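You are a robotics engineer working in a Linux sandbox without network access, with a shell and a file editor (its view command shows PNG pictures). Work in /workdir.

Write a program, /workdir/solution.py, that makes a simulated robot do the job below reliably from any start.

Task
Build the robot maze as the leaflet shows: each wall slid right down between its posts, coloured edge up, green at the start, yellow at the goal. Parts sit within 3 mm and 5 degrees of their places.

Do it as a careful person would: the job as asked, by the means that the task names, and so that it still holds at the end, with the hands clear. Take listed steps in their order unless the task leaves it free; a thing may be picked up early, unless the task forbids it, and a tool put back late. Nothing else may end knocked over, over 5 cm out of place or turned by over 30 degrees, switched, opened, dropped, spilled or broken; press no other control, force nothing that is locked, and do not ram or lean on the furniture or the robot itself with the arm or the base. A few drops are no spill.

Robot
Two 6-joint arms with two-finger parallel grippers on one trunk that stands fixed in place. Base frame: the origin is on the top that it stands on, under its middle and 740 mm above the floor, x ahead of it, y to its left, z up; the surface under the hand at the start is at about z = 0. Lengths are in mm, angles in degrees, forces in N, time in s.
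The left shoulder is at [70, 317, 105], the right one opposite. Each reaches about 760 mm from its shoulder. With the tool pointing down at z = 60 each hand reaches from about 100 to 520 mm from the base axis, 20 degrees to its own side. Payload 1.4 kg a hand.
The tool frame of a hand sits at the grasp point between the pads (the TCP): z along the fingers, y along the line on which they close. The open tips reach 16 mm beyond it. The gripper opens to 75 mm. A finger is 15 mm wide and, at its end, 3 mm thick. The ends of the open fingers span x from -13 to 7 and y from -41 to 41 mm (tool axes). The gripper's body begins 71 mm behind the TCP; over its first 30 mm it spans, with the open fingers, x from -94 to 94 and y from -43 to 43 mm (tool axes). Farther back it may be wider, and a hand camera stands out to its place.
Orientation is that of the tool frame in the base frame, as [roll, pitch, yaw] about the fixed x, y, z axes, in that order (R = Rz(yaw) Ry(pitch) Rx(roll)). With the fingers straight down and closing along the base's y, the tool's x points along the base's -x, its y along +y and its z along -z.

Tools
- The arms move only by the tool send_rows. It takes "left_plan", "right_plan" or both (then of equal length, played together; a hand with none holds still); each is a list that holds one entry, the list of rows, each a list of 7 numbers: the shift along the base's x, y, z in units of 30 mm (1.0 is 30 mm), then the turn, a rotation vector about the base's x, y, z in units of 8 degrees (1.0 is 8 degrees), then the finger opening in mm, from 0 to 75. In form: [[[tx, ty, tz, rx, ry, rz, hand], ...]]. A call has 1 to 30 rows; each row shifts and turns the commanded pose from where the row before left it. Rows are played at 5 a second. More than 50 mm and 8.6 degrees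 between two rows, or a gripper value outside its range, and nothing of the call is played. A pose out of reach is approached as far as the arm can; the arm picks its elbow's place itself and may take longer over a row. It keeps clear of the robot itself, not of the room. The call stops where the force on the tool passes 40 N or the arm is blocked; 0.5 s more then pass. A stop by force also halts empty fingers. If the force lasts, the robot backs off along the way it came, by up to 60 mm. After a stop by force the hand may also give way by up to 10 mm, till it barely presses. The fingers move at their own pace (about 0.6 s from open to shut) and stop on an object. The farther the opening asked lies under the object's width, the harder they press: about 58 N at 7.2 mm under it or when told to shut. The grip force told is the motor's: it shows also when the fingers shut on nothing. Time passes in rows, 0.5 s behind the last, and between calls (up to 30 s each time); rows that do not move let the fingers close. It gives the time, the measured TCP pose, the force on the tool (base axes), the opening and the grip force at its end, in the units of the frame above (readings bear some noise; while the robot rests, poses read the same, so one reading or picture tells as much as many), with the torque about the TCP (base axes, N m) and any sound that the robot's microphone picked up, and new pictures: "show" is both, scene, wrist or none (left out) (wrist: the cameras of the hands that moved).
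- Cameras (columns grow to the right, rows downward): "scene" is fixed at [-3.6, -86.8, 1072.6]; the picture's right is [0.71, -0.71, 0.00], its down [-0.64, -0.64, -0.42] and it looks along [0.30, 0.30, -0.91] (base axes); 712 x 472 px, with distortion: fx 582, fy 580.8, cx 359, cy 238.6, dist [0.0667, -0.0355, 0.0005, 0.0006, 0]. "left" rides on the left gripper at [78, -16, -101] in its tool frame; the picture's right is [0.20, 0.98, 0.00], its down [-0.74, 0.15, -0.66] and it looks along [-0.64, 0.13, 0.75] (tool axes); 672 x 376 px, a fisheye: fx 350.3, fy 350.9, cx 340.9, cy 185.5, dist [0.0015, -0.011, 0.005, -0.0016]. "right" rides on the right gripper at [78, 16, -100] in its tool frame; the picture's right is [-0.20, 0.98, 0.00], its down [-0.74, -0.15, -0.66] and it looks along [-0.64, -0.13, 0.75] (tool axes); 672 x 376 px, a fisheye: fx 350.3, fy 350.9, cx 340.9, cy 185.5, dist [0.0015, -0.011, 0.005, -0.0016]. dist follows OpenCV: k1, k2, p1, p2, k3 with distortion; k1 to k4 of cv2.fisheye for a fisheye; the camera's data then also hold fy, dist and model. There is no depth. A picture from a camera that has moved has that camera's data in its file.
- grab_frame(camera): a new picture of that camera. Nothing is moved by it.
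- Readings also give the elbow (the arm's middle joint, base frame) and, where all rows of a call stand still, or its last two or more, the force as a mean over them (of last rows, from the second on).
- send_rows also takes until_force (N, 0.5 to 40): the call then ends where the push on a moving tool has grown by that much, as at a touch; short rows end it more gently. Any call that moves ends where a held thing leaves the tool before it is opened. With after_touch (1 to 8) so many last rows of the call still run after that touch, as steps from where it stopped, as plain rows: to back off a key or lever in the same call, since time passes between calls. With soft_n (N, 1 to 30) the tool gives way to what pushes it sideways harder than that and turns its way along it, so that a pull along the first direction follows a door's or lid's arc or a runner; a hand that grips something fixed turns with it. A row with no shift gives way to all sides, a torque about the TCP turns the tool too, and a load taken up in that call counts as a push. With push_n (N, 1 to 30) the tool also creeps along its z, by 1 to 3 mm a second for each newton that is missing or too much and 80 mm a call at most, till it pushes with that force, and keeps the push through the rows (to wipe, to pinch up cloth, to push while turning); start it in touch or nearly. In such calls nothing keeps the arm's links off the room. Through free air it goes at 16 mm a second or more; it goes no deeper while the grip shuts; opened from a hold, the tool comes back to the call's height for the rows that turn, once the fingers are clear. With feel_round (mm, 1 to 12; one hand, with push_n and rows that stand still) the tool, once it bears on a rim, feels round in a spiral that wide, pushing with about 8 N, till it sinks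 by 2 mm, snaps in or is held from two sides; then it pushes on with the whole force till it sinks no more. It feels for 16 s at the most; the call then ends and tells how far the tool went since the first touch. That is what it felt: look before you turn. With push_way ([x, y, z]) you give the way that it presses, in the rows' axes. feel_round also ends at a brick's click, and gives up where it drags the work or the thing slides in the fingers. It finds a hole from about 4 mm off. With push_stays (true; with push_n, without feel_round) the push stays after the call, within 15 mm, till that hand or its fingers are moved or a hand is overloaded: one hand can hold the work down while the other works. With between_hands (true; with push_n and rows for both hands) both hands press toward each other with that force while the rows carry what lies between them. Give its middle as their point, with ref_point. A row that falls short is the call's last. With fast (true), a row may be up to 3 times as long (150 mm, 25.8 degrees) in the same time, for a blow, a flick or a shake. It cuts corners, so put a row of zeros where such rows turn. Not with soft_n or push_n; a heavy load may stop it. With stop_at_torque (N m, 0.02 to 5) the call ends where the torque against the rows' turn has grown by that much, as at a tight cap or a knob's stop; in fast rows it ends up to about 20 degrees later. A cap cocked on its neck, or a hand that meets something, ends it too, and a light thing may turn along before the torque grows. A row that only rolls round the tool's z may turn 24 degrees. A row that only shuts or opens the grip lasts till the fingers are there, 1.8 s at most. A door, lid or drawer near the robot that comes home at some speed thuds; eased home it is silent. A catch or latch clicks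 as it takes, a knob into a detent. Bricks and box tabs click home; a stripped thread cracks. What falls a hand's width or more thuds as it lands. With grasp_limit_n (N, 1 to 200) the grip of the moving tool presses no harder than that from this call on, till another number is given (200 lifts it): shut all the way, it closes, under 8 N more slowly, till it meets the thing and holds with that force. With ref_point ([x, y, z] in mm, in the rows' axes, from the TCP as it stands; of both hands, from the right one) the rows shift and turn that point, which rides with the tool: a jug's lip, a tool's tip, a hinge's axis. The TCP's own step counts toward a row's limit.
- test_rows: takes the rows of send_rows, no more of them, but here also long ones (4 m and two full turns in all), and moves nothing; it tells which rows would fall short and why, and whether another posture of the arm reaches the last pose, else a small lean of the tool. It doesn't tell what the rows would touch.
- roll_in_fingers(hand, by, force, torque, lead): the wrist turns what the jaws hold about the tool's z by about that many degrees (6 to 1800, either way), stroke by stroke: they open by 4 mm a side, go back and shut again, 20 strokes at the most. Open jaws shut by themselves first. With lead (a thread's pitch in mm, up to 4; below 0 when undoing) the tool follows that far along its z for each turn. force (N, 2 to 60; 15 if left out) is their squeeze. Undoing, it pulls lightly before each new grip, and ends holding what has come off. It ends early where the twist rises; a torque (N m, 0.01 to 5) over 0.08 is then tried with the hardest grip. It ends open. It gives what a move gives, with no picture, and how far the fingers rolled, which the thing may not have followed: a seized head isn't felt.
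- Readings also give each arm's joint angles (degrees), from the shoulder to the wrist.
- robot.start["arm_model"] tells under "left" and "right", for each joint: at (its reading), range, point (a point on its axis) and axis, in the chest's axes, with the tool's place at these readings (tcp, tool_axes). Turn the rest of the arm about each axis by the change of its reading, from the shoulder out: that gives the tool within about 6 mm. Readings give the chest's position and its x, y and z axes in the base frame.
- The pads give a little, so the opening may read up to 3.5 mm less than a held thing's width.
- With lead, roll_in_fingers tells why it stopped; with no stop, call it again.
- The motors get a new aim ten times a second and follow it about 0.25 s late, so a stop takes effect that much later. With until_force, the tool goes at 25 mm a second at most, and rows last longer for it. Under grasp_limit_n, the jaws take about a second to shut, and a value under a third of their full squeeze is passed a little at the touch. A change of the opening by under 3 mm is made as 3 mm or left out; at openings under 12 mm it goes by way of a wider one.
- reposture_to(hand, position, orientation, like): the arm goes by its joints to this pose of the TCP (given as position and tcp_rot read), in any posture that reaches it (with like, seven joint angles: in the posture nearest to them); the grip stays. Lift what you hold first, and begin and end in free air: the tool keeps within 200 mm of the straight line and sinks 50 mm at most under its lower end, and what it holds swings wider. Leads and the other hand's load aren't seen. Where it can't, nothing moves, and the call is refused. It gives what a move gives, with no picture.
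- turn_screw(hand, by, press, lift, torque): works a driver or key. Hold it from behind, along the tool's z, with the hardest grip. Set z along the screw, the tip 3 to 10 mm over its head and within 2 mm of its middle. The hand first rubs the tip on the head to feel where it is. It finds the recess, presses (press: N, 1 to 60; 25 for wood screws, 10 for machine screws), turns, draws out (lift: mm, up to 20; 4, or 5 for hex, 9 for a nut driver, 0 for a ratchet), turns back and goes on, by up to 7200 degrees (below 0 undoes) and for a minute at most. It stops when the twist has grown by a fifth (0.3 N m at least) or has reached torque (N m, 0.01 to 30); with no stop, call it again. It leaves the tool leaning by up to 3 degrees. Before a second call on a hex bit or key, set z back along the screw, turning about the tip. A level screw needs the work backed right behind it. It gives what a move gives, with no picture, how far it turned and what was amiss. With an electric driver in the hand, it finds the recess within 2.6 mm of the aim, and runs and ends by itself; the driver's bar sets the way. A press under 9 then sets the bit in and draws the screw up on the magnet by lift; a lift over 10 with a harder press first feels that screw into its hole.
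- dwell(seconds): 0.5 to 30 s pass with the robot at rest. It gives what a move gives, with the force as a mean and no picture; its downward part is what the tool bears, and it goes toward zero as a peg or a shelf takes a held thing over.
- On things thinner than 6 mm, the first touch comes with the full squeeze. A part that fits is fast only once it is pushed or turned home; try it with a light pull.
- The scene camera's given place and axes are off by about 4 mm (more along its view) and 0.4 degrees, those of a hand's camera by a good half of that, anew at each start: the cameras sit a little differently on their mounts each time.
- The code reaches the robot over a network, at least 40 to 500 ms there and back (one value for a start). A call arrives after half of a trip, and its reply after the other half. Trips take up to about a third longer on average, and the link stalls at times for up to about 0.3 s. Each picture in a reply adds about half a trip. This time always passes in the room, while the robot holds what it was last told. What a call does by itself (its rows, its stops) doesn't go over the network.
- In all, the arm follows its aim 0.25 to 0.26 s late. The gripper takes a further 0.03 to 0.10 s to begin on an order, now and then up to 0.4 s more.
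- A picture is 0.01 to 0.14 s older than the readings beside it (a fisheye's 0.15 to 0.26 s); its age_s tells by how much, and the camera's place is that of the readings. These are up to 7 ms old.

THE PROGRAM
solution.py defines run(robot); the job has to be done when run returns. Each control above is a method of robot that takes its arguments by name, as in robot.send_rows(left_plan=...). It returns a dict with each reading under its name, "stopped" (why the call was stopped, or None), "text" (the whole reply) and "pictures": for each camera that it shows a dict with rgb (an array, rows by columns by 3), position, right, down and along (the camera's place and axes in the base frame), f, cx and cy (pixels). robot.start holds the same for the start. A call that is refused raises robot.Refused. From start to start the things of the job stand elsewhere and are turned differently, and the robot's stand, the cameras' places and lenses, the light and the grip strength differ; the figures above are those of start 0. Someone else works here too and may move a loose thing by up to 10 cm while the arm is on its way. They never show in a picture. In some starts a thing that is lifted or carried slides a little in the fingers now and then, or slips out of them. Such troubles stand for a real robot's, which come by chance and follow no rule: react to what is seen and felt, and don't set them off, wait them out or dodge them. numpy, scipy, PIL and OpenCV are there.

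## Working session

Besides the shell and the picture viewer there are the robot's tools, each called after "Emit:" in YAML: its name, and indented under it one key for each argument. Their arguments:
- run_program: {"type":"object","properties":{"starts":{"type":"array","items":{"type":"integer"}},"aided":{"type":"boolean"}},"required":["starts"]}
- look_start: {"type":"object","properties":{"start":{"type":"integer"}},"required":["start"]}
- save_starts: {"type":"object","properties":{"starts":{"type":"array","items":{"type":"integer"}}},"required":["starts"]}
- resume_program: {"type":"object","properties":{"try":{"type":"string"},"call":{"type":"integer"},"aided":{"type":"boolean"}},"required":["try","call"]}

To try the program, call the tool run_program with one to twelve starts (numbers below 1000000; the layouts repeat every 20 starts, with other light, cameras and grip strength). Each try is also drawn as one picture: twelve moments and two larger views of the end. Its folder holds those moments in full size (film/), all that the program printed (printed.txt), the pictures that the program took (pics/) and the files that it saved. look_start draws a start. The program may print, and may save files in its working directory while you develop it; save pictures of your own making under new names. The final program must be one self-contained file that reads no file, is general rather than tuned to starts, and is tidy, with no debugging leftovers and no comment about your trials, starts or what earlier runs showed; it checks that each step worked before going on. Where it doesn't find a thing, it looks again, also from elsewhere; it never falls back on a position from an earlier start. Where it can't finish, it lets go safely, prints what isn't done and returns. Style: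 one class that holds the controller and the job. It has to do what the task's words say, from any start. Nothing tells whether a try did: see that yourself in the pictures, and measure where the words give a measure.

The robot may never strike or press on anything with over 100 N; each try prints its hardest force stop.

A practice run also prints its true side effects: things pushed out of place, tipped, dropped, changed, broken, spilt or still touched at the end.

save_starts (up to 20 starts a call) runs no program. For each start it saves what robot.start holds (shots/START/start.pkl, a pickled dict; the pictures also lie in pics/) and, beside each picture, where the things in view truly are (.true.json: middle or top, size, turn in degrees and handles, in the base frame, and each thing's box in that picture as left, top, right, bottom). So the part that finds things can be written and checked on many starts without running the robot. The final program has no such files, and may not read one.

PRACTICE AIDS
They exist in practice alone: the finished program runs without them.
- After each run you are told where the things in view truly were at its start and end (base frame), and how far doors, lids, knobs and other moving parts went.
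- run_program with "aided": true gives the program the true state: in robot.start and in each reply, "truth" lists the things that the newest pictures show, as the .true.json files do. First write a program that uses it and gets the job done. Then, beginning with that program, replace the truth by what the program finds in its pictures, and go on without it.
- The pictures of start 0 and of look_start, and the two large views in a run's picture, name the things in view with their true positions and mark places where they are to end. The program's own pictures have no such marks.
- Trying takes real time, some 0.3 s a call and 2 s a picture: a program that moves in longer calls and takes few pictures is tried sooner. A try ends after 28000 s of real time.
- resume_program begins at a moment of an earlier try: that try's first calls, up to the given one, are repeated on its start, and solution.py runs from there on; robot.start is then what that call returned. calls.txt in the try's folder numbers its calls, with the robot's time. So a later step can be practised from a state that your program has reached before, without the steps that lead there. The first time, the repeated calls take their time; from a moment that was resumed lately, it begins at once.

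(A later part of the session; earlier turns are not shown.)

Emit:
run_program:
  starts: [60,61,62,63,64,65,66,67,68,69,70,71]

```text
start 60: the program ran to its end; ended at 378 s after 163 calls; force stops 0; side effects: none; picture: runs/033_start60/film.png
truly, at the start (base frame, mm): red-topped wall middle [238.0, 506.0, 23.0], turned -90.0 degrees; red-topped wall middle [284.0, 54.0, 23.0], turned -90.0 degrees; red-topped wall middle [330.0, 506.0, 23.0], turned -90.0 degrees; red-topped wall middle [376.0, 54.0, 23.0], turned -90.0 degrees; yellow-topped wall middle [284.0, 506.0, 23.0], turned -90.0 degrees; green-topped wall middle [330.0, 54.0, 23.0], turned -90.0 degrees; red-topped wall middle [395.0, 473.0, 23.0], turned 98.0 degrees; red-topped wall middle [422.0, 506.0, 23.0], turned -90.0 degrees; red-topped wall middle [238.0, 54.0, 23.0], turned -90.0 degrees; red-topped wall middle [422.0, 54.0, 23.0], turned -90.0 degrees; red scrap tray middle [315.0, -185.0, 13.0], turned -90.0 degrees; new servo middle [275.0, -470.0, 24.0], turned -82.0 degrees; leaflet middle [587.0, -450.0, 133.0], turned -90.0 degrees; burnt servo middle [405.0, -565.0, 24.0], turned -102.0 degrees; scanner head middle [284.0, -565.0, 19.0], turned -75.0 degrees
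truly, at the end (base frame, mm): red-topped wall middle [285.0, 325.0, 28.0], turned -180.0 degrees; red-topped wall middle [285.0, 145.0, 28.0], turned 0.0 degrees; red-topped wall middle [375.0, 415.0, 28.0], turned -180.0 degrees; red-topped wall middle [375.0, 235.0, 28.0], turned 0.0 degrees; yellow-topped wall middle [420.0, 190.0, 28.0], turned 90.0 degrees; green-topped wall middle [285.0, 415.0, 28.0], turned 0.0 degrees; red-topped wall middle [420.0, 370.0, 28.0], turned 90.0 degrees; red-topped wall middle [420.0, 280.0, 28.0], turned 91.0 degrees; red-topped wall middle [240.0, 280.0, 28.0], turned -90.0 degrees; red-topped wall middle [240.0, 190.0, 28.0], turned -90.0 degrees; red scrap tray middle [315.0, -185.0, 13.0], turned -90.0 degrees; new servo middle [275.0, -470.0, 24.0], turned -82.0 degrees; leaflet middle [587.0, -450.0, 133.0], turned -90.0 degrees; burnt servo middle [405.0, -565.0, 24.0], turned -102.0 degrees; scanner head middle [284.0, -565.0, 19.0], turned -75.0 degrees
The maze is built.

start 61: the program ran to its end; ended at 371 s after 161 calls; force stops 0; side effects: none; picture: runs/033_start61/film.png
truly, at the start (base frame, mm): red-topped wall middle [238.0, 506.0, 23.0], turned -90.0 degrees; red-topped wall middle [284.0, 54.0, 23.0], turned -90.0 degrees; red-topped wall middle [330.0, 506.0, 23.0], turned -90.0 degrees; red-topped wall middle [376.0, 54.0, 23.0], turned -90.0 degrees; yellow-topped wall middle [284.0, 506.0, 23.0], turned -90.0 degrees; green-topped wall middle [330.0, 54.0, 23.0], turned -90.0 degrees; red-topped wall middle [376.0, 506.0, 23.0], turned -90.0 degrees; red-topped wall middle [422.0, 506.0, 23.0], turned -90.0 degrees; red-topped wall middle [238.0, 54.0, 23.0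], turned -90.0 degrees; red-topped wall middle [422.0, 54.0, 23.0], turned -90.0 degrees; red scrap tray middle [315.0, -185.0, 13.0], turned -90.0 degrees; new servo middle [275.0, -470.0, 24.0], turned -82.0 degrees; leaflet middle [587.0, -450.0, 133.0], turned -90.0 degrees; burnt servo middle [405.0, -565.0, 24.0], turned -102.0 degrees; scanner head middle [284.0, -565.0, 19.0], turned -75.0 degrees
truly, at the end (base frame, mm): red-topped wall middle [240.0, 280.0, 28.0], turned 90.0 degrees; red-topped wall middle [285.0, 145.0, 28.0], turned 0.0 degrees; red-topped wall middle [285.0, 325.0, 28.0], turned -180.0 degrees; red-topped wall middle [375.0, 235.0, 28.0], turned 1.0 degrees; yellow-topped wall middle [420.0, 190.0, 28.0], turned 90.0 degrees; green-topped wall middle [285.0, 415.0, 28.0], turned 0.0 degrees; red-topped wall middle [375.0, 415.0, 28.0], turned -180.0 degrees; red-topped wall middle [420.0, 370.0, 28.0], turned -90.0 degrees; red-topped wall middle [240.0, 190.0, 28.0], turned -90.0 degrees; red-topped wall middle [420.0, 280.0, 28.0], turned -89.0 degrees; red scrap tray middle [315.0, -185.0, 13.0], turned -90.0 degrees; new servo middle [275.0, -470.0, 24.0], turned -82.0 degrees; leaflet middle [587.0, -450.0, 133.0], turned -90.0 degrees; burnt servo middle [405.0, -565.0, 24.0], turned -102.0 degrees; scanner head middle [284.0, -565.0, 19.0], turned -75.0 degrees
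The maze is built.

start 62: the program ran to its end; ended at 392 s after 152 calls; force stops 0; side effects: none; picture: runs/033_start62/film.png
truly, at the start (base frame, mm): red-topped wall middle [238.0, 506.0, 23.0], turned -90.0 degrees; red-topped wall middle [284.0, 54.0, 23.0], turned -90.0 degrees; red-topped wall middle [330.0, 506.0, 23.0], turned -90.0 degrees; red-topped wall middle [376.0, 54.0, 23.0], turned -90.0 degrees; yellow-topped wall middle [284.0, 506.0, 23.0], turned -90.0 degrees; green-topped wall middle [330.0, 54.0, 23.0], turned -90.0 degrees; red-topped wall middle [376.0, 506.0, 23.0], turned -90.0 degrees; red-topped wall middle [422.0, 506.0, 23.0], turned -90.0 degrees; red-topped wall middle [238.0, 54.0, 23.0], turned -90.0 degrees; red-topped wall middle [422.0, 54.0, 23.0], turned -90.0 degrees; red scrap tray middle [315.0, -185.0, 13.0], turned -90.0 degrees; new servo middle [275.0, -470.0, 24.0], turned -82.0 degrees; leaflet middle [587.0, -450.0, 133.0], turned -90.0 degrees; burnt servo middle [405.0, -565.0, 24.0], turned -102.0 degrees; scanner head middle [284.0, -565.0, 19.0], turned -75.0 degrees
truly, at the end (base frame, mm): red-topped wall middle [240.0, 280.0, 28.0], turned 90.0 degrees; red-topped wall middle [285.0, 145.0, 28.0], turned 0.0 degrees; red-topped wall middle [285.0, 325.0, 28.0], turned -180.0 degrees; red-topped wall middle [375.0, 235.0, 28.0], turned 0.0 degrees; yellow-topped wall middle [420.0, 190.0, 28.0], turned 90.0 degrees; green-topped wall middle [285.0, 415.0, 28.0], turned 0.0 degrees; red-topped wall middle [375.0, 415.0, 28.0], turned -180.0 degrees; red-topped wall middle [420.0, 370.0, 28.0], turned -90.0 degrees; red-topped wall middle [240.0, 189.0, 28.0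], turned -90.0 degrees; red-topped wall middle [420.0, 280.0, 28.0], turned -90.0 degrees; red scrap tray middle [315.0, -185.0, 13.0], turned -90.0 degrees; new servo middle [275.0, -470.0, 24.0], turned -82.0 degrees; leaflet middle [587.0, -450.0, 133.0], turned -90.0 degrees; burnt servo middle [405.0, -565.0, 24.0], turned -102.0 degrees; scanner head middle [284.0, -565.0, 19.0], turned -75.0 degrees
The maze is built.

start 63: the program ran to its end; ended at 385 s after 164 calls; force stops 0; side effects: none; picture: runs/033_start63/film.png
truly, at the start (base frame, mm): red-topped wall middle [188.0, 506.0, 23.0], turned -90.0 degrees; red-topped wall middle [234.0, 54.0, 23.0], turned -90.0 degrees; red-topped wall middle [280.0, 506.0, 23.0], turned -90.0 degrees; red-topped wall middle [326.0, 54.0, 23.0], turned -90.0 degrees; yellow-topped wall middle [234.0, 506.0, 23.0], turned -90.0 degrees; green-topped wall middle [280.0, 54.0, 23.0], turned -90.0 degrees; red-topped wall middle [326.0, 506.0, 23.0], turned -90.0 degrees; red-topped wall middle [372.0, 506.0, 23.0], turned -90.0 degrees; red-topped wall middle [188.0, 54.0, 23.0], turned -90.0 degrees; red-topped wall middle [372.0, 54.0, 23.0], turned -90.0 degrees; leaflet middle [537.0, -450.0, 133.0], turned -90.0 degrees; red scrap tray middle [265.0, -185.0, 13.0], turned -90.0 degrees; new servo middle [225.0, -470.0, 24.0], turned -82.0 degrees; burnt servo middle [355.0, -565.0, 24.0], turned -102.0 degrees; scanner head middle [234.0, -565.0, 19.0], turned -75.0 degrees
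truly, at the end (base frame, mm): red-topped wall middle [190.0, 280.0, 28.0], turned 90.0 degrees; red-topped wall middle [235.0, 145.0, 28.0], turned 0.0 degrees; red-topped wall middle [235.0, 325.0, 28.0], turned -180.0 degrees; red-topped wall middle [325.0, 235.0, 28.0], turned 0.0 degrees; yellow-topped wall middle [370.0, 190.0, 28.0], turned 91.0 degrees; green-topped wall middle [235.0, 415.0, 28.0], turned 0.0 degrees; red-topped wall middle [325.0, 415.0, 28.0], turned -179.0 degrees; red-topped wall middle [370.0, 370.0, 28.0], turned -90.0 degrees; red-topped wall middle [190.0, 190.0, 28.0], turned -90.0 degrees; red-topped wall middle [370.0, 280.0, 28.0], turned -90.0 degrees; leaflet middle [537.0, -450.0, 133.0], turned -90.0 degrees; red scrap tray middle [265.0, -185.0, 13.0], turned -90.0 degrees; new servo middle [225.0, -470.0, 24.0], turned -82.0 degrees; burnt servo middle [355.0, -565.0, 24.0], turned -102.0 degrees; scanner head middle [234.0, -565.0, 19.0], turned -75.0 degrees
The maze is built.

start 64: the program ran to its end; ended at 403 s after 166 calls; force stops 0; side effects: none; picture: runs/033_start64/film.png
truly, at the start (base frame, mm): red-topped wall middle [238.0, 506.0, 23.0], turned -90.0 degrees; red-topped wall middle [284.0, 54.0, 23.0], turned -90.0 degrees; red-topped wall middle [330.0, 506.0, 23.0], turned -90.0 degrees; red-topped wall middle [376.0, 54.0, 23.0], turned -90.0 degrees; yellow-topped wall middle [284.0, 506.0, 23.0], turned -90.0 degrees; green-topped wall middle [330.0, 54.0, 23.0], turned -90.0 degrees; red-topped wall middle [376.0, 506.0, 23.0], turned -90.0 degrees; red-topped wall middle [422.0, 506.0, 23.0], turned -90.0 degrees; red-topped wall middle [238.0, 54.0, 23.0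], turned -90.0 degrees; red-topped wall middle [422.0, 54.0, 23.0], turned -90.0 degrees; red scrap tray middle [315.0, -185.0, 13.0], turned -90.0 degrees; new servo middle [275.0, -470.0, 24.0], turned -82.0 degrees; leaflet middle [587.0, -450.0, 133.0], turned -90.0 degrees; burnt servo middle [405.0, -565.0, 24.0], turned -102.0 degrees; scanner head middle [284.0, -565.0, 19.0], turned -75.0 degrees
truly, at the end (base frame, mm): red-topped wall middle [240.0, 280.0, 28.0], turned 90.0 degrees; red-topped wall middle [285.0, 145.0, 28.0], turned 0.0 degrees; red-topped wall middle [285.0, 325.0, 28.0], turned -180.0 degrees; red-topped wall middle [375.0, 235.0, 28.0], turned 0.0 degrees; yellow-topped wall middle [420.0, 190.0, 28.0], turned 90.0 degrees; green-topped wall middle [285.0, 415.0, 28.0], turned 1.0 degrees; red-topped wall middle [375.0, 415.0, 28.0], turned -179.0 degrees; red-topped wall middle [420.0, 370.0, 28.0], turned -89.0 degrees; red-topped wall middle [240.0, 190.0, 28.0], turned -90.0 degrees; red-topped wall middle [420.0, 280.0, 28.0], turned -90.0 degrees; red scrap tray middle [315.0, -185.0, 13.0], turned -90.0 degrees; new servo middle [275.0, -470.0, 24.0], turned -82.0 degrees; leaflet middle [587.0, -450.0, 133.0], turned -90.0 degrees; burnt servo middle [405.0, -565.0, 24.0], turned -102.0 degrees; scanner head middle [284.0, -565.0, 19.0], turned -75.0 degrees
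The maze is built.

start 65: the program ran to its end; ended at 402 s after 166 calls; force stops 0; side effects: none; picture: runs/033_start65/film.png
truly, at the start (base frame, mm): red-topped wall middle [238.0, 506.0, 23.0], turned -90.0 degrees; red-topped wall middle [284.0, 54.0, 23.0], turned -90.0 degrees; red-topped wall middle [330.0, 506.0, 23.0], turned -90.0 degrees; red-topped wall middle [376.0, 54.0, 23.0], turned -90.0 degrees; yellow-topped wall middle [284.0, 506.0, 23.0], turned -90.0 degrees; green-topped wall middle [330.0, 54.0, 23.0], turned -90.0 degrees; red-topped wall middle [376.0, 506.0, 23.0], turned -90.0 degrees; red-topped wall middle [422.0, 506.0, 23.0], turned -90.0 degrees; red-topped wall middle [238.0, 54.0, 23.0], turned -90.0 degrees; red-topped wall middle [422.0, 54.0, 23.0], turned -90.0 degrees; red scrap tray middle [315.0, -185.0, 13.0], turned -90.0 degrees; new servo middle [275.0, -470.0, 24.0], turned -82.0 degrees; leaflet middle [587.0, -450.0, 133.0], turned -90.0 degrees; burnt servo middle [405.0, -565.0, 24.0], turned -102.0 degrees; scanner head middle [284.0, -565.0, 19.0], turned -75.0 degrees
truly, at the end (base frame, mm): red-topped wall middle [285.0, 325.0, 28.0], turned -180.0 degrees; red-topped wall middle [285.0, 145.0, 28.0], turned 0.0 degrees; red-topped wall middle [375.0, 415.0, 28.0], turned -180.0 degrees; red-topped wall middle [375.0, 235.0, 28.0], turned 0.0 degrees; yellow-topped wall middle [420.0, 190.0, 28.0], turned 91.0 degrees; green-topped wall middle [285.0, 415.0, 28.0], turned 0.0 degrees; red-topped wall middle [420.0, 370.0, 28.0], turned -90.0 degrees; red-topped wall middle [420.0, 280.0, 28.0], turned 90.0 degrees; red-topped wall middle [240.0, 280.0, 28.0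], turned -89.0 degrees; red-topped wall middle [240.0, 190.0, 28.0], turned -90.0 degrees; red scrap tray middle [315.0, -185.0, 13.0], turned -90.0 degrees; new servo middle [275.0, -470.0, 24.0], turned -82.0 degrees; leaflet middle [587.0, -450.0, 133.0], turned -90.0 degrees; burnt servo middle [405.0, -565.0, 24.0], turned -102.0 degrees; scanner head middle [284.0, -565.0, 19.0], turned -75.0 degrees
Wall 3: the wall did not enter its grooves.
The maze is built.

start 66: the program ran to its end; ended at 393 s after 162 calls; force stops 0; side effects: none; picture: runs/033_start66/film.png
truly, at the start (base frame, mm): red-topped wall middle [238.0, 506.0, 23.0], turned -90.0 degrees; red-topped wall middle [284.0, 54.0, 23.0], turned -90.0 degrees; red-topped wall middle [330.0, 506.0, 23.0], turned -90.0 degrees; red-topped wall middle [376.0, 54.0, 23.0], turned -90.0 degrees; yellow-topped wall middle [284.0, 506.0, 23.0], turned -90.0 degrees; green-topped wall middle [330.0, 54.0, 23.0], turned -90.0 degrees; red-topped wall middle [376.0, 506.0, 23.0], turned -90.0 degrees; red-topped wall middle [422.0, 506.0, 23.0], turned -90.0 degrees; red-topped wall middle [238.0, 54.0, 23.0], turned -90.0 degrees; red-topped wall middle [422.0, 54.0, 23.0], turned -90.0 degrees; red scrap tray middle [315.0, -185.0, 13.0], turned -90.0 degrees; new servo middle [275.0, -470.0, 24.0], turned -82.0 degrees; leaflet middle [587.0, -450.0, 133.0], turned -90.0 degrees; burnt servo middle [405.0, -565.0, 24.0], turned -102.0 degrees; scanner head middle [284.0, -565.0, 19.0], turned -75.0 degrees
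truly, at the end (base frame, mm): red-topped wall middle [285.0, 325.0, 28.0], turned -180.0 degrees; red-topped wall middle [285.0, 145.0, 28.0], turned 0.0 degrees; red-topped wall middle [375.0, 415.0, 28.0], turned -180.0 degrees; red-topped wall middle [375.0, 235.0, 28.0], turned 0.0 degrees; yellow-topped wall middle [420.0, 190.0, 28.0], turned 90.0 degrees; green-topped wall middle [285.0, 415.0, 28.0], turned 0.0 degrees; red-topped wall middle [420.0, 370.0, 28.0], turned -90.0 degrees; red-topped wall middle [420.0, 280.0, 28.0], turned 90.0 degrees; red-topped wall middle [240.0, 280.0, 28.0], turned -90.0 degrees; red-topped wall middle [240.0, 190.0, 28.0], turned -90.0 degrees; red scrap tray middle [315.0, -185.0, 13.0], turned -90.0 degrees; new servo middle [275.0, -470.0, 24.0], turned -82.0 degrees; leaflet middle [587.0, -450.0, 133.0], turned -90.0 degrees; burnt servo middle [405.0, -565.0, 24.0], turned -102.0 degrees; scanner head middle [284.0, -565.0, 19.0], turned -75.0 degrees
The maze is built.

start 67: the program ran to its end; ended at 366 s after 158 calls; force stops 0; side effects: none; picture: runs/033_start67/film.png
truly, at the start (base frame, mm): red-topped wall middle [238.0, 506.0, 23.0], turned -90.0 degrees; red-topped wall middle [284.0, 54.0, 23.0], turned -90.0 degrees; red-topped wall middle [330.0, 506.0, 23.0], turned -90.0 degrees; red-topped wall middle [376.0, 54.0, 23.0], turned -90.0 degrees; yellow-topped wall middle [284.0, 506.0, 23.0], turned -90.0 degrees; green-topped wall middle [330.0, 54.0, 23.0], turned -90.0 degrees; red-topped wall middle [376.0, 506.0, 23.0], turned -90.0 degrees; red-topped wall middle [422.0, 506.0, 23.0], turned -90.0 degrees; red-topped wall middle [238.0, 54.0, 23.0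], turned -90.0 degrees; red-topped wall middle [422.0, 54.0, 23.0], turned -90.0 degrees; red scrap tray middle [315.0, -185.0, 13.0], turned -90.0 degrees; new servo middle [275.0, -470.0, 24.0], turned -82.0 degrees; leaflet middle [587.0, -450.0, 133.0], turned -90.0 degrees; burnt servo middle [405.0, -565.0, 24.0], turned -102.0 degrees; scanner head middle [284.0, -565.0, 19.0], turned -75.0 degrees
truly, at the end (base frame, mm): red-topped wall middle [285.0, 325.0, 28.0], turned -180.0 degrees; red-topped wall middle [285.0, 145.0, 28.0], turned 0.0 degrees; red-topped wall middle [375.0, 415.0, 28.0], turned 180.0 degrees; red-topped wall middle [375.0, 235.0, 28.0], turned 0.0 degrees; yellow-topped wall middle [420.0, 190.0, 28.0], turned 90.0 degrees; green-topped wall middle [285.0, 415.0, 28.0], turned 0.0 degrees; red-topped wall middle [420.0, 370.0, 28.0], turned -90.0 degrees; red-topped wall middle [420.0, 280.0, 28.0], turned 90.0 degrees; red-topped wall middle [240.0, 280.0, 28.0], turned -90.0 degrees; red-topped wall middle [240.0, 190.0, 28.0], turned -90.0 degrees; red scrap tray middle [315.0, -185.0, 13.0], turned -90.0 degrees; new servo middle [275.0, -470.0, 24.0], turned -82.0 degrees; leaflet middle [587.0, -450.0, 133.0], turned -90.0 degrees; burnt servo middle [405.0, -565.0, 24.0], turned -102.0 degrees; scanner head middle [284.0, -565.0, 19.0], turned -75.0 degrees
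The maze is built.

start 68: the program ran to its end; ended at 364 s after 157 calls; force stops 0; side effects: none; picture: runs/033_start68/film.png
truly, at the start (base frame, mm): red-topped wall middle [238.0, 506.0, 23.0], turned -90.0 degrees; red-topped wall middle [284.0, 54.0, 23.0], turned -90.0 degrees; red-topped wall middle [330.0, 506.0, 23.0], turned -90.0 degrees; red-topped wall middle [376.0, 54.0, 23.0], turned -90.0 degrees; yellow-topped wall middle [284.0, 506.0, 23.0], turned -90.0 degrees; green-topped wall middle [330.0, 54.0, 23.0], turned -90.0 degrees; red-topped wall middle [376.0, 506.0, 23.0], turned -90.0 degrees; red-topped wall middle [422.0, 506.0, 23.0], turned -90.0 degrees; red-topped wall middle [238.0, 54.0, 23.0], turned -90.0 degrees; red-topped wall middle [422.0, 54.0, 23.0], turned -90.0 degrees; red scrap tray middle [315.0, -185.0, 13.0], turned -90.0 degrees; new servo middle [275.0, -470.0, 24.0], turned -82.0 degrees; leaflet middle [587.0, -450.0, 133.0], turned -90.0 degrees; burnt servo middle [405.0, -565.0, 24.0], turned -102.0 degrees; scanner head middle [284.0, -565.0, 19.0], turned -75.0 degrees
truly, at the end (base frame, mm): red-topped wall middle [240.0, 280.0, 28.0], turned 91.0 degrees; red-topped wall middle [285.0, 145.0, 28.0], turned 0.0 degrees; red-topped wall middle [285.0, 325.0, 28.0], turned -180.0 degrees; red-topped wall middle [375.0, 235.0, 28.0], turned 0.0 degrees; yellow-topped wall middle [420.0, 190.0, 28.0], turned 90.0 degrees; green-topped wall middle [285.0, 415.0, 28.0], turned 0.0 degrees; red-topped wall middle [375.0, 415.0, 28.0], turned 180.0 degrees; red-topped wall middle [420.0, 370.0, 28.0], turned -90.0 degrees; red-topped wall middle [240.0, 190.0, 28.0],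 turned -90.0 degrees; red-topped wall middle [420.0, 280.0, 28.0], turned -90.0 degrees; red scrap tray middle [315.0, -185.0, 13.0], turned -90.0 degrees; new servo middle [275.0, -470.0, 24.0], turned -82.0 degrees; leaflet middle [587.0, -450.0, 133.0], turned -90.0 degrees; burnt servo middle [405.0, -565.0, 24.0], turned -102.0 degrees; scanner head middle [284.0, -565.0, 19.0], turned -75.0 degrees
The maze is built.

start 69: the program ran to its end; ended at 413 s after 159 calls; force stops 0; side effects: none; picture: runs/033_start69/film.png
truly, at the start (base frame, mm): red-topped wall middle [238.0, 506.0, 23.0], turned -90.0 degrees; red-topped wall middle [284.0, 54.0, 23.0], turned -90.0 degrees; red-topped wall middle [330.0, 506.0, 23.0], turned -90.0 degrees; red-topped wall middle [376.0, 54.0, 23.0], turned -90.0 degrees; yellow-topped wall middle [284.0, 506.0, 23.0], turned -90.0 degrees; green-topped wall middle [330.0, 54.0, 23.0], turned -90.0 degrees; red-topped wall middle [376.0, 506.0, 23.0], turned -90.0 degrees; red-topped wall middle [422.0, 506.0, 23.0], turned -90.0 degrees; red-topped wall middle [238.0, 54.0, 23.0], turned -90.0 degrees; red-topped wall middle [422.0, 54.0, 23.0], turned -90.0 degrees; red scrap tray middle [315.0, -185.0, 13.0], turned -90.0 degrees; new servo middle [275.0, -470.0, 24.0], turned -82.0 degrees; leaflet middle [587.0, -450.0, 133.0], turned -90.0 degrees; burnt servo middle [405.0, -565.0, 24.0], turned -102.0 degrees; scanner head middle [284.0, -565.0, 19.0], turned -75.0 degrees
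truly, at the end (base frame, mm): red-topped wall middle [240.0, 280.0, 28.0], turned 90.0 degrees; red-topped wall middle [285.0, 145.0, 28.0], turned 0.0 degrees; red-topped wall middle [285.0, 325.0, 28.0], turned -180.0 degrees; red-topped wall middle [375.0, 235.0, 28.0], turned 0.0 degrees; yellow-topped wall middle [420.0, 190.0, 28.0], turned 91.0 degrees; green-topped wall middle [285.0, 415.0, 28.0], turned 0.0 degrees; red-topped wall middle [375.0, 415.0, 28.0], turned -179.0 degrees; red-topped wall middle [420.0, 370.0, 28.0], turned -90.0 degrees; red-topped wall middle [240.0, 190.0, 28.0], turned -90.0 degrees; red-topped wall middle [420.0, 280.0, 28.0], turned -90.0 degrees; red scrap tray middle [315.0, -185.0, 13.0], turned -90.0 degrees; new servo middle [275.0, -470.0, 24.0], turned -82.0 degrees; leaflet middle [587.0, -450.0, 133.0], turned -90.0 degrees; burnt servo middle [405.0, -565.0, 24.0], turned -102.0 degrees; scanner head middle [284.0, -565.0, 19.0], turned -75.0 degrees
The maze is built.

start 70: the program ran to its end; ended at 396 s after 160 calls; force stops 0; side effects: none; picture: runs/033_start70/film.png
truly, at the start (base frame, mm): red-topped wall middle [238.0, 506.0, 23.0], turned -90.0 degrees; red-topped wall middle [284.0, 54.0, 23.0], turned -90.0 degrees; red-topped wall middle [330.0, 506.0, 23.0], turned -90.0 degrees; red-topped wall middle [376.0, 54.0, 23.0], turned -90.0 degrees; yellow-topped wall middle [284.0, 506.0, 23.0], turned -90.0 degrees; green-topped wall middle [330.0, 54.0, 23.0], turned -90.0 degrees; red-topped wall middle [376.0, 506.0, 23.0], turned -90.0 degrees; red-topped wall middle [422.0, 506.0, 23.0], turned -90.0 degrees; red-topped wall middle [238.0, 54.0, 23.0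], turned -90.0 degrees; red-topped wall middle [422.0, 54.0, 23.0], turned -90.0 degrees; red scrap tray middle [315.0, -185.0, 13.0], turned -90.0 degrees; new servo middle [275.0, -470.0, 24.0], turned -82.0 degrees; leaflet middle [587.0, -450.0, 133.0], turned -90.0 degrees; burnt servo middle [405.0, -565.0, 24.0], turned -102.0 degrees; scanner head middle [284.0, -565.0, 19.0], turned -75.0 degrees
truly, at the end (base frame, mm): red-topped wall middle [240.0, 280.0, 28.0], turned 90.0 degrees; red-topped wall middle [285.0, 145.0, 28.0], turned 0.0 degrees; red-topped wall middle [285.0, 325.0, 28.0], turned -180.0 degrees; red-topped wall middle [375.0, 235.0, 28.0], turned 0.0 degrees; yellow-topped wall middle [420.0, 190.0, 28.0], turned 90.0 degrees; green-topped wall middle [285.0, 415.0, 28.0], turned 0.0 degrees; red-topped wall middle [375.0, 415.0, 28.0], turned -180.0 degrees; red-topped wall middle [420.0, 370.0, 28.0], turned -90.0 degrees; red-topped wall middle [240.0, 190.0, 28.0], turned -90.0 degrees; red-topped wall middle [420.0, 280.0, 28.0], turned -90.0 degrees; red scrap tray middle [315.0, -185.0, 13.0], turned -90.0 degrees; new servo middle [275.0, -470.0, 24.0], turned -82.0 degrees; leaflet middle [587.0, -450.0, 133.0], turned -90.0 degrees; burnt servo middle [405.0, -565.0, 24.0], turned -102.0 degrees; scanner head middle [284.0, -565.0, 19.0], turned -75.0 degrees
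The maze is built.

start 71: the program ran to its end; ended at 426 s after 164 calls; force stops 0; side effects: none; picture: runs/033_start71/film.png
truly, at the start (base frame, mm): red-topped wall middle [238.0, 506.0, 23.0], turned -90.0 degrees; red-topped wall middle [284.0, 54.0, 23.0], turned -90.0 degrees; red-topped wall middle [330.0, 506.0, 23.0], turned -90.0 degrees; red-topped wall middle [376.0, 54.0, 23.0], turned -90.0 degrees; yellow-topped wall middle [284.0, 506.0, 23.0], turned -90.0 degrees; green-topped wall middle [330.0, 54.0, 23.0], turned -90.0 degrees; red-topped wall middle [376.0, 506.0, 23.0], turned -90.0 degrees; red-topped wall middle [422.0, 506.0, 23.0], turned -90.0 degrees; red-topped wall middle [238.0, 54.0, 23.0], turned -90.0 degrees; red-topped wall middle [422.0, 54.0, 23.0], turned -90.0 degrees; red scrap tray middle [315.0, -185.0, 13.0], turned -90.0 degrees; new servo middle [275.0, -470.0, 24.0], turned -82.0 degrees; leaflet middle [587.0, -450.0, 133.0], turned -90.0 degrees; burnt servo middle [405.0, -565.0, 24.0], turned -102.0 degrees; scanner head middle [284.0, -565.0, 19.0], turned -75.0 degrees
truly, at the end (base frame, mm): red-topped wall middle [285.0, 325.0, 28.0], turned -180.0 degrees; red-topped wall middle [285.0, 145.0, 28.0], turned 0.0 degrees; red-topped wall middle [375.0, 415.0, 28.0], turned 180.0 degrees; red-topped wall middle [375.0, 235.0, 28.0], turned 0.0 degrees; yellow-topped wall middle [420.0, 190.0, 28.0], turned 90.0 degrees; green-topped wall middle [285.0, 415.0, 28.0], turned 0.0 degrees; red-topped wall middle [420.0, 370.0, 28.0], turned -90.0 degrees; red-topped wall middle [420.0, 280.0, 28.0], turned 91.0 degrees; red-topped wall middle [240.0, 280.0, 28.0],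 turned -90.0 degrees; red-topped wall middle [240.0, 190.0, 28.0], turned -90.0 degrees; red scrap tray middle [315.0, -185.0, 13.0], turned -90.0 degrees; new servo middle [275.0, -470.0, 24.0], turned -82.0 degrees; leaflet middle [587.0, -450.0, 133.0], turned -90.0 degrees; burnt servo middle [405.0, -565.0, 24.0], turned -102.0 degrees; scanner head middle [284.0, -565.0, 19.0], turned -75.0 degrees
The maze is built.
```

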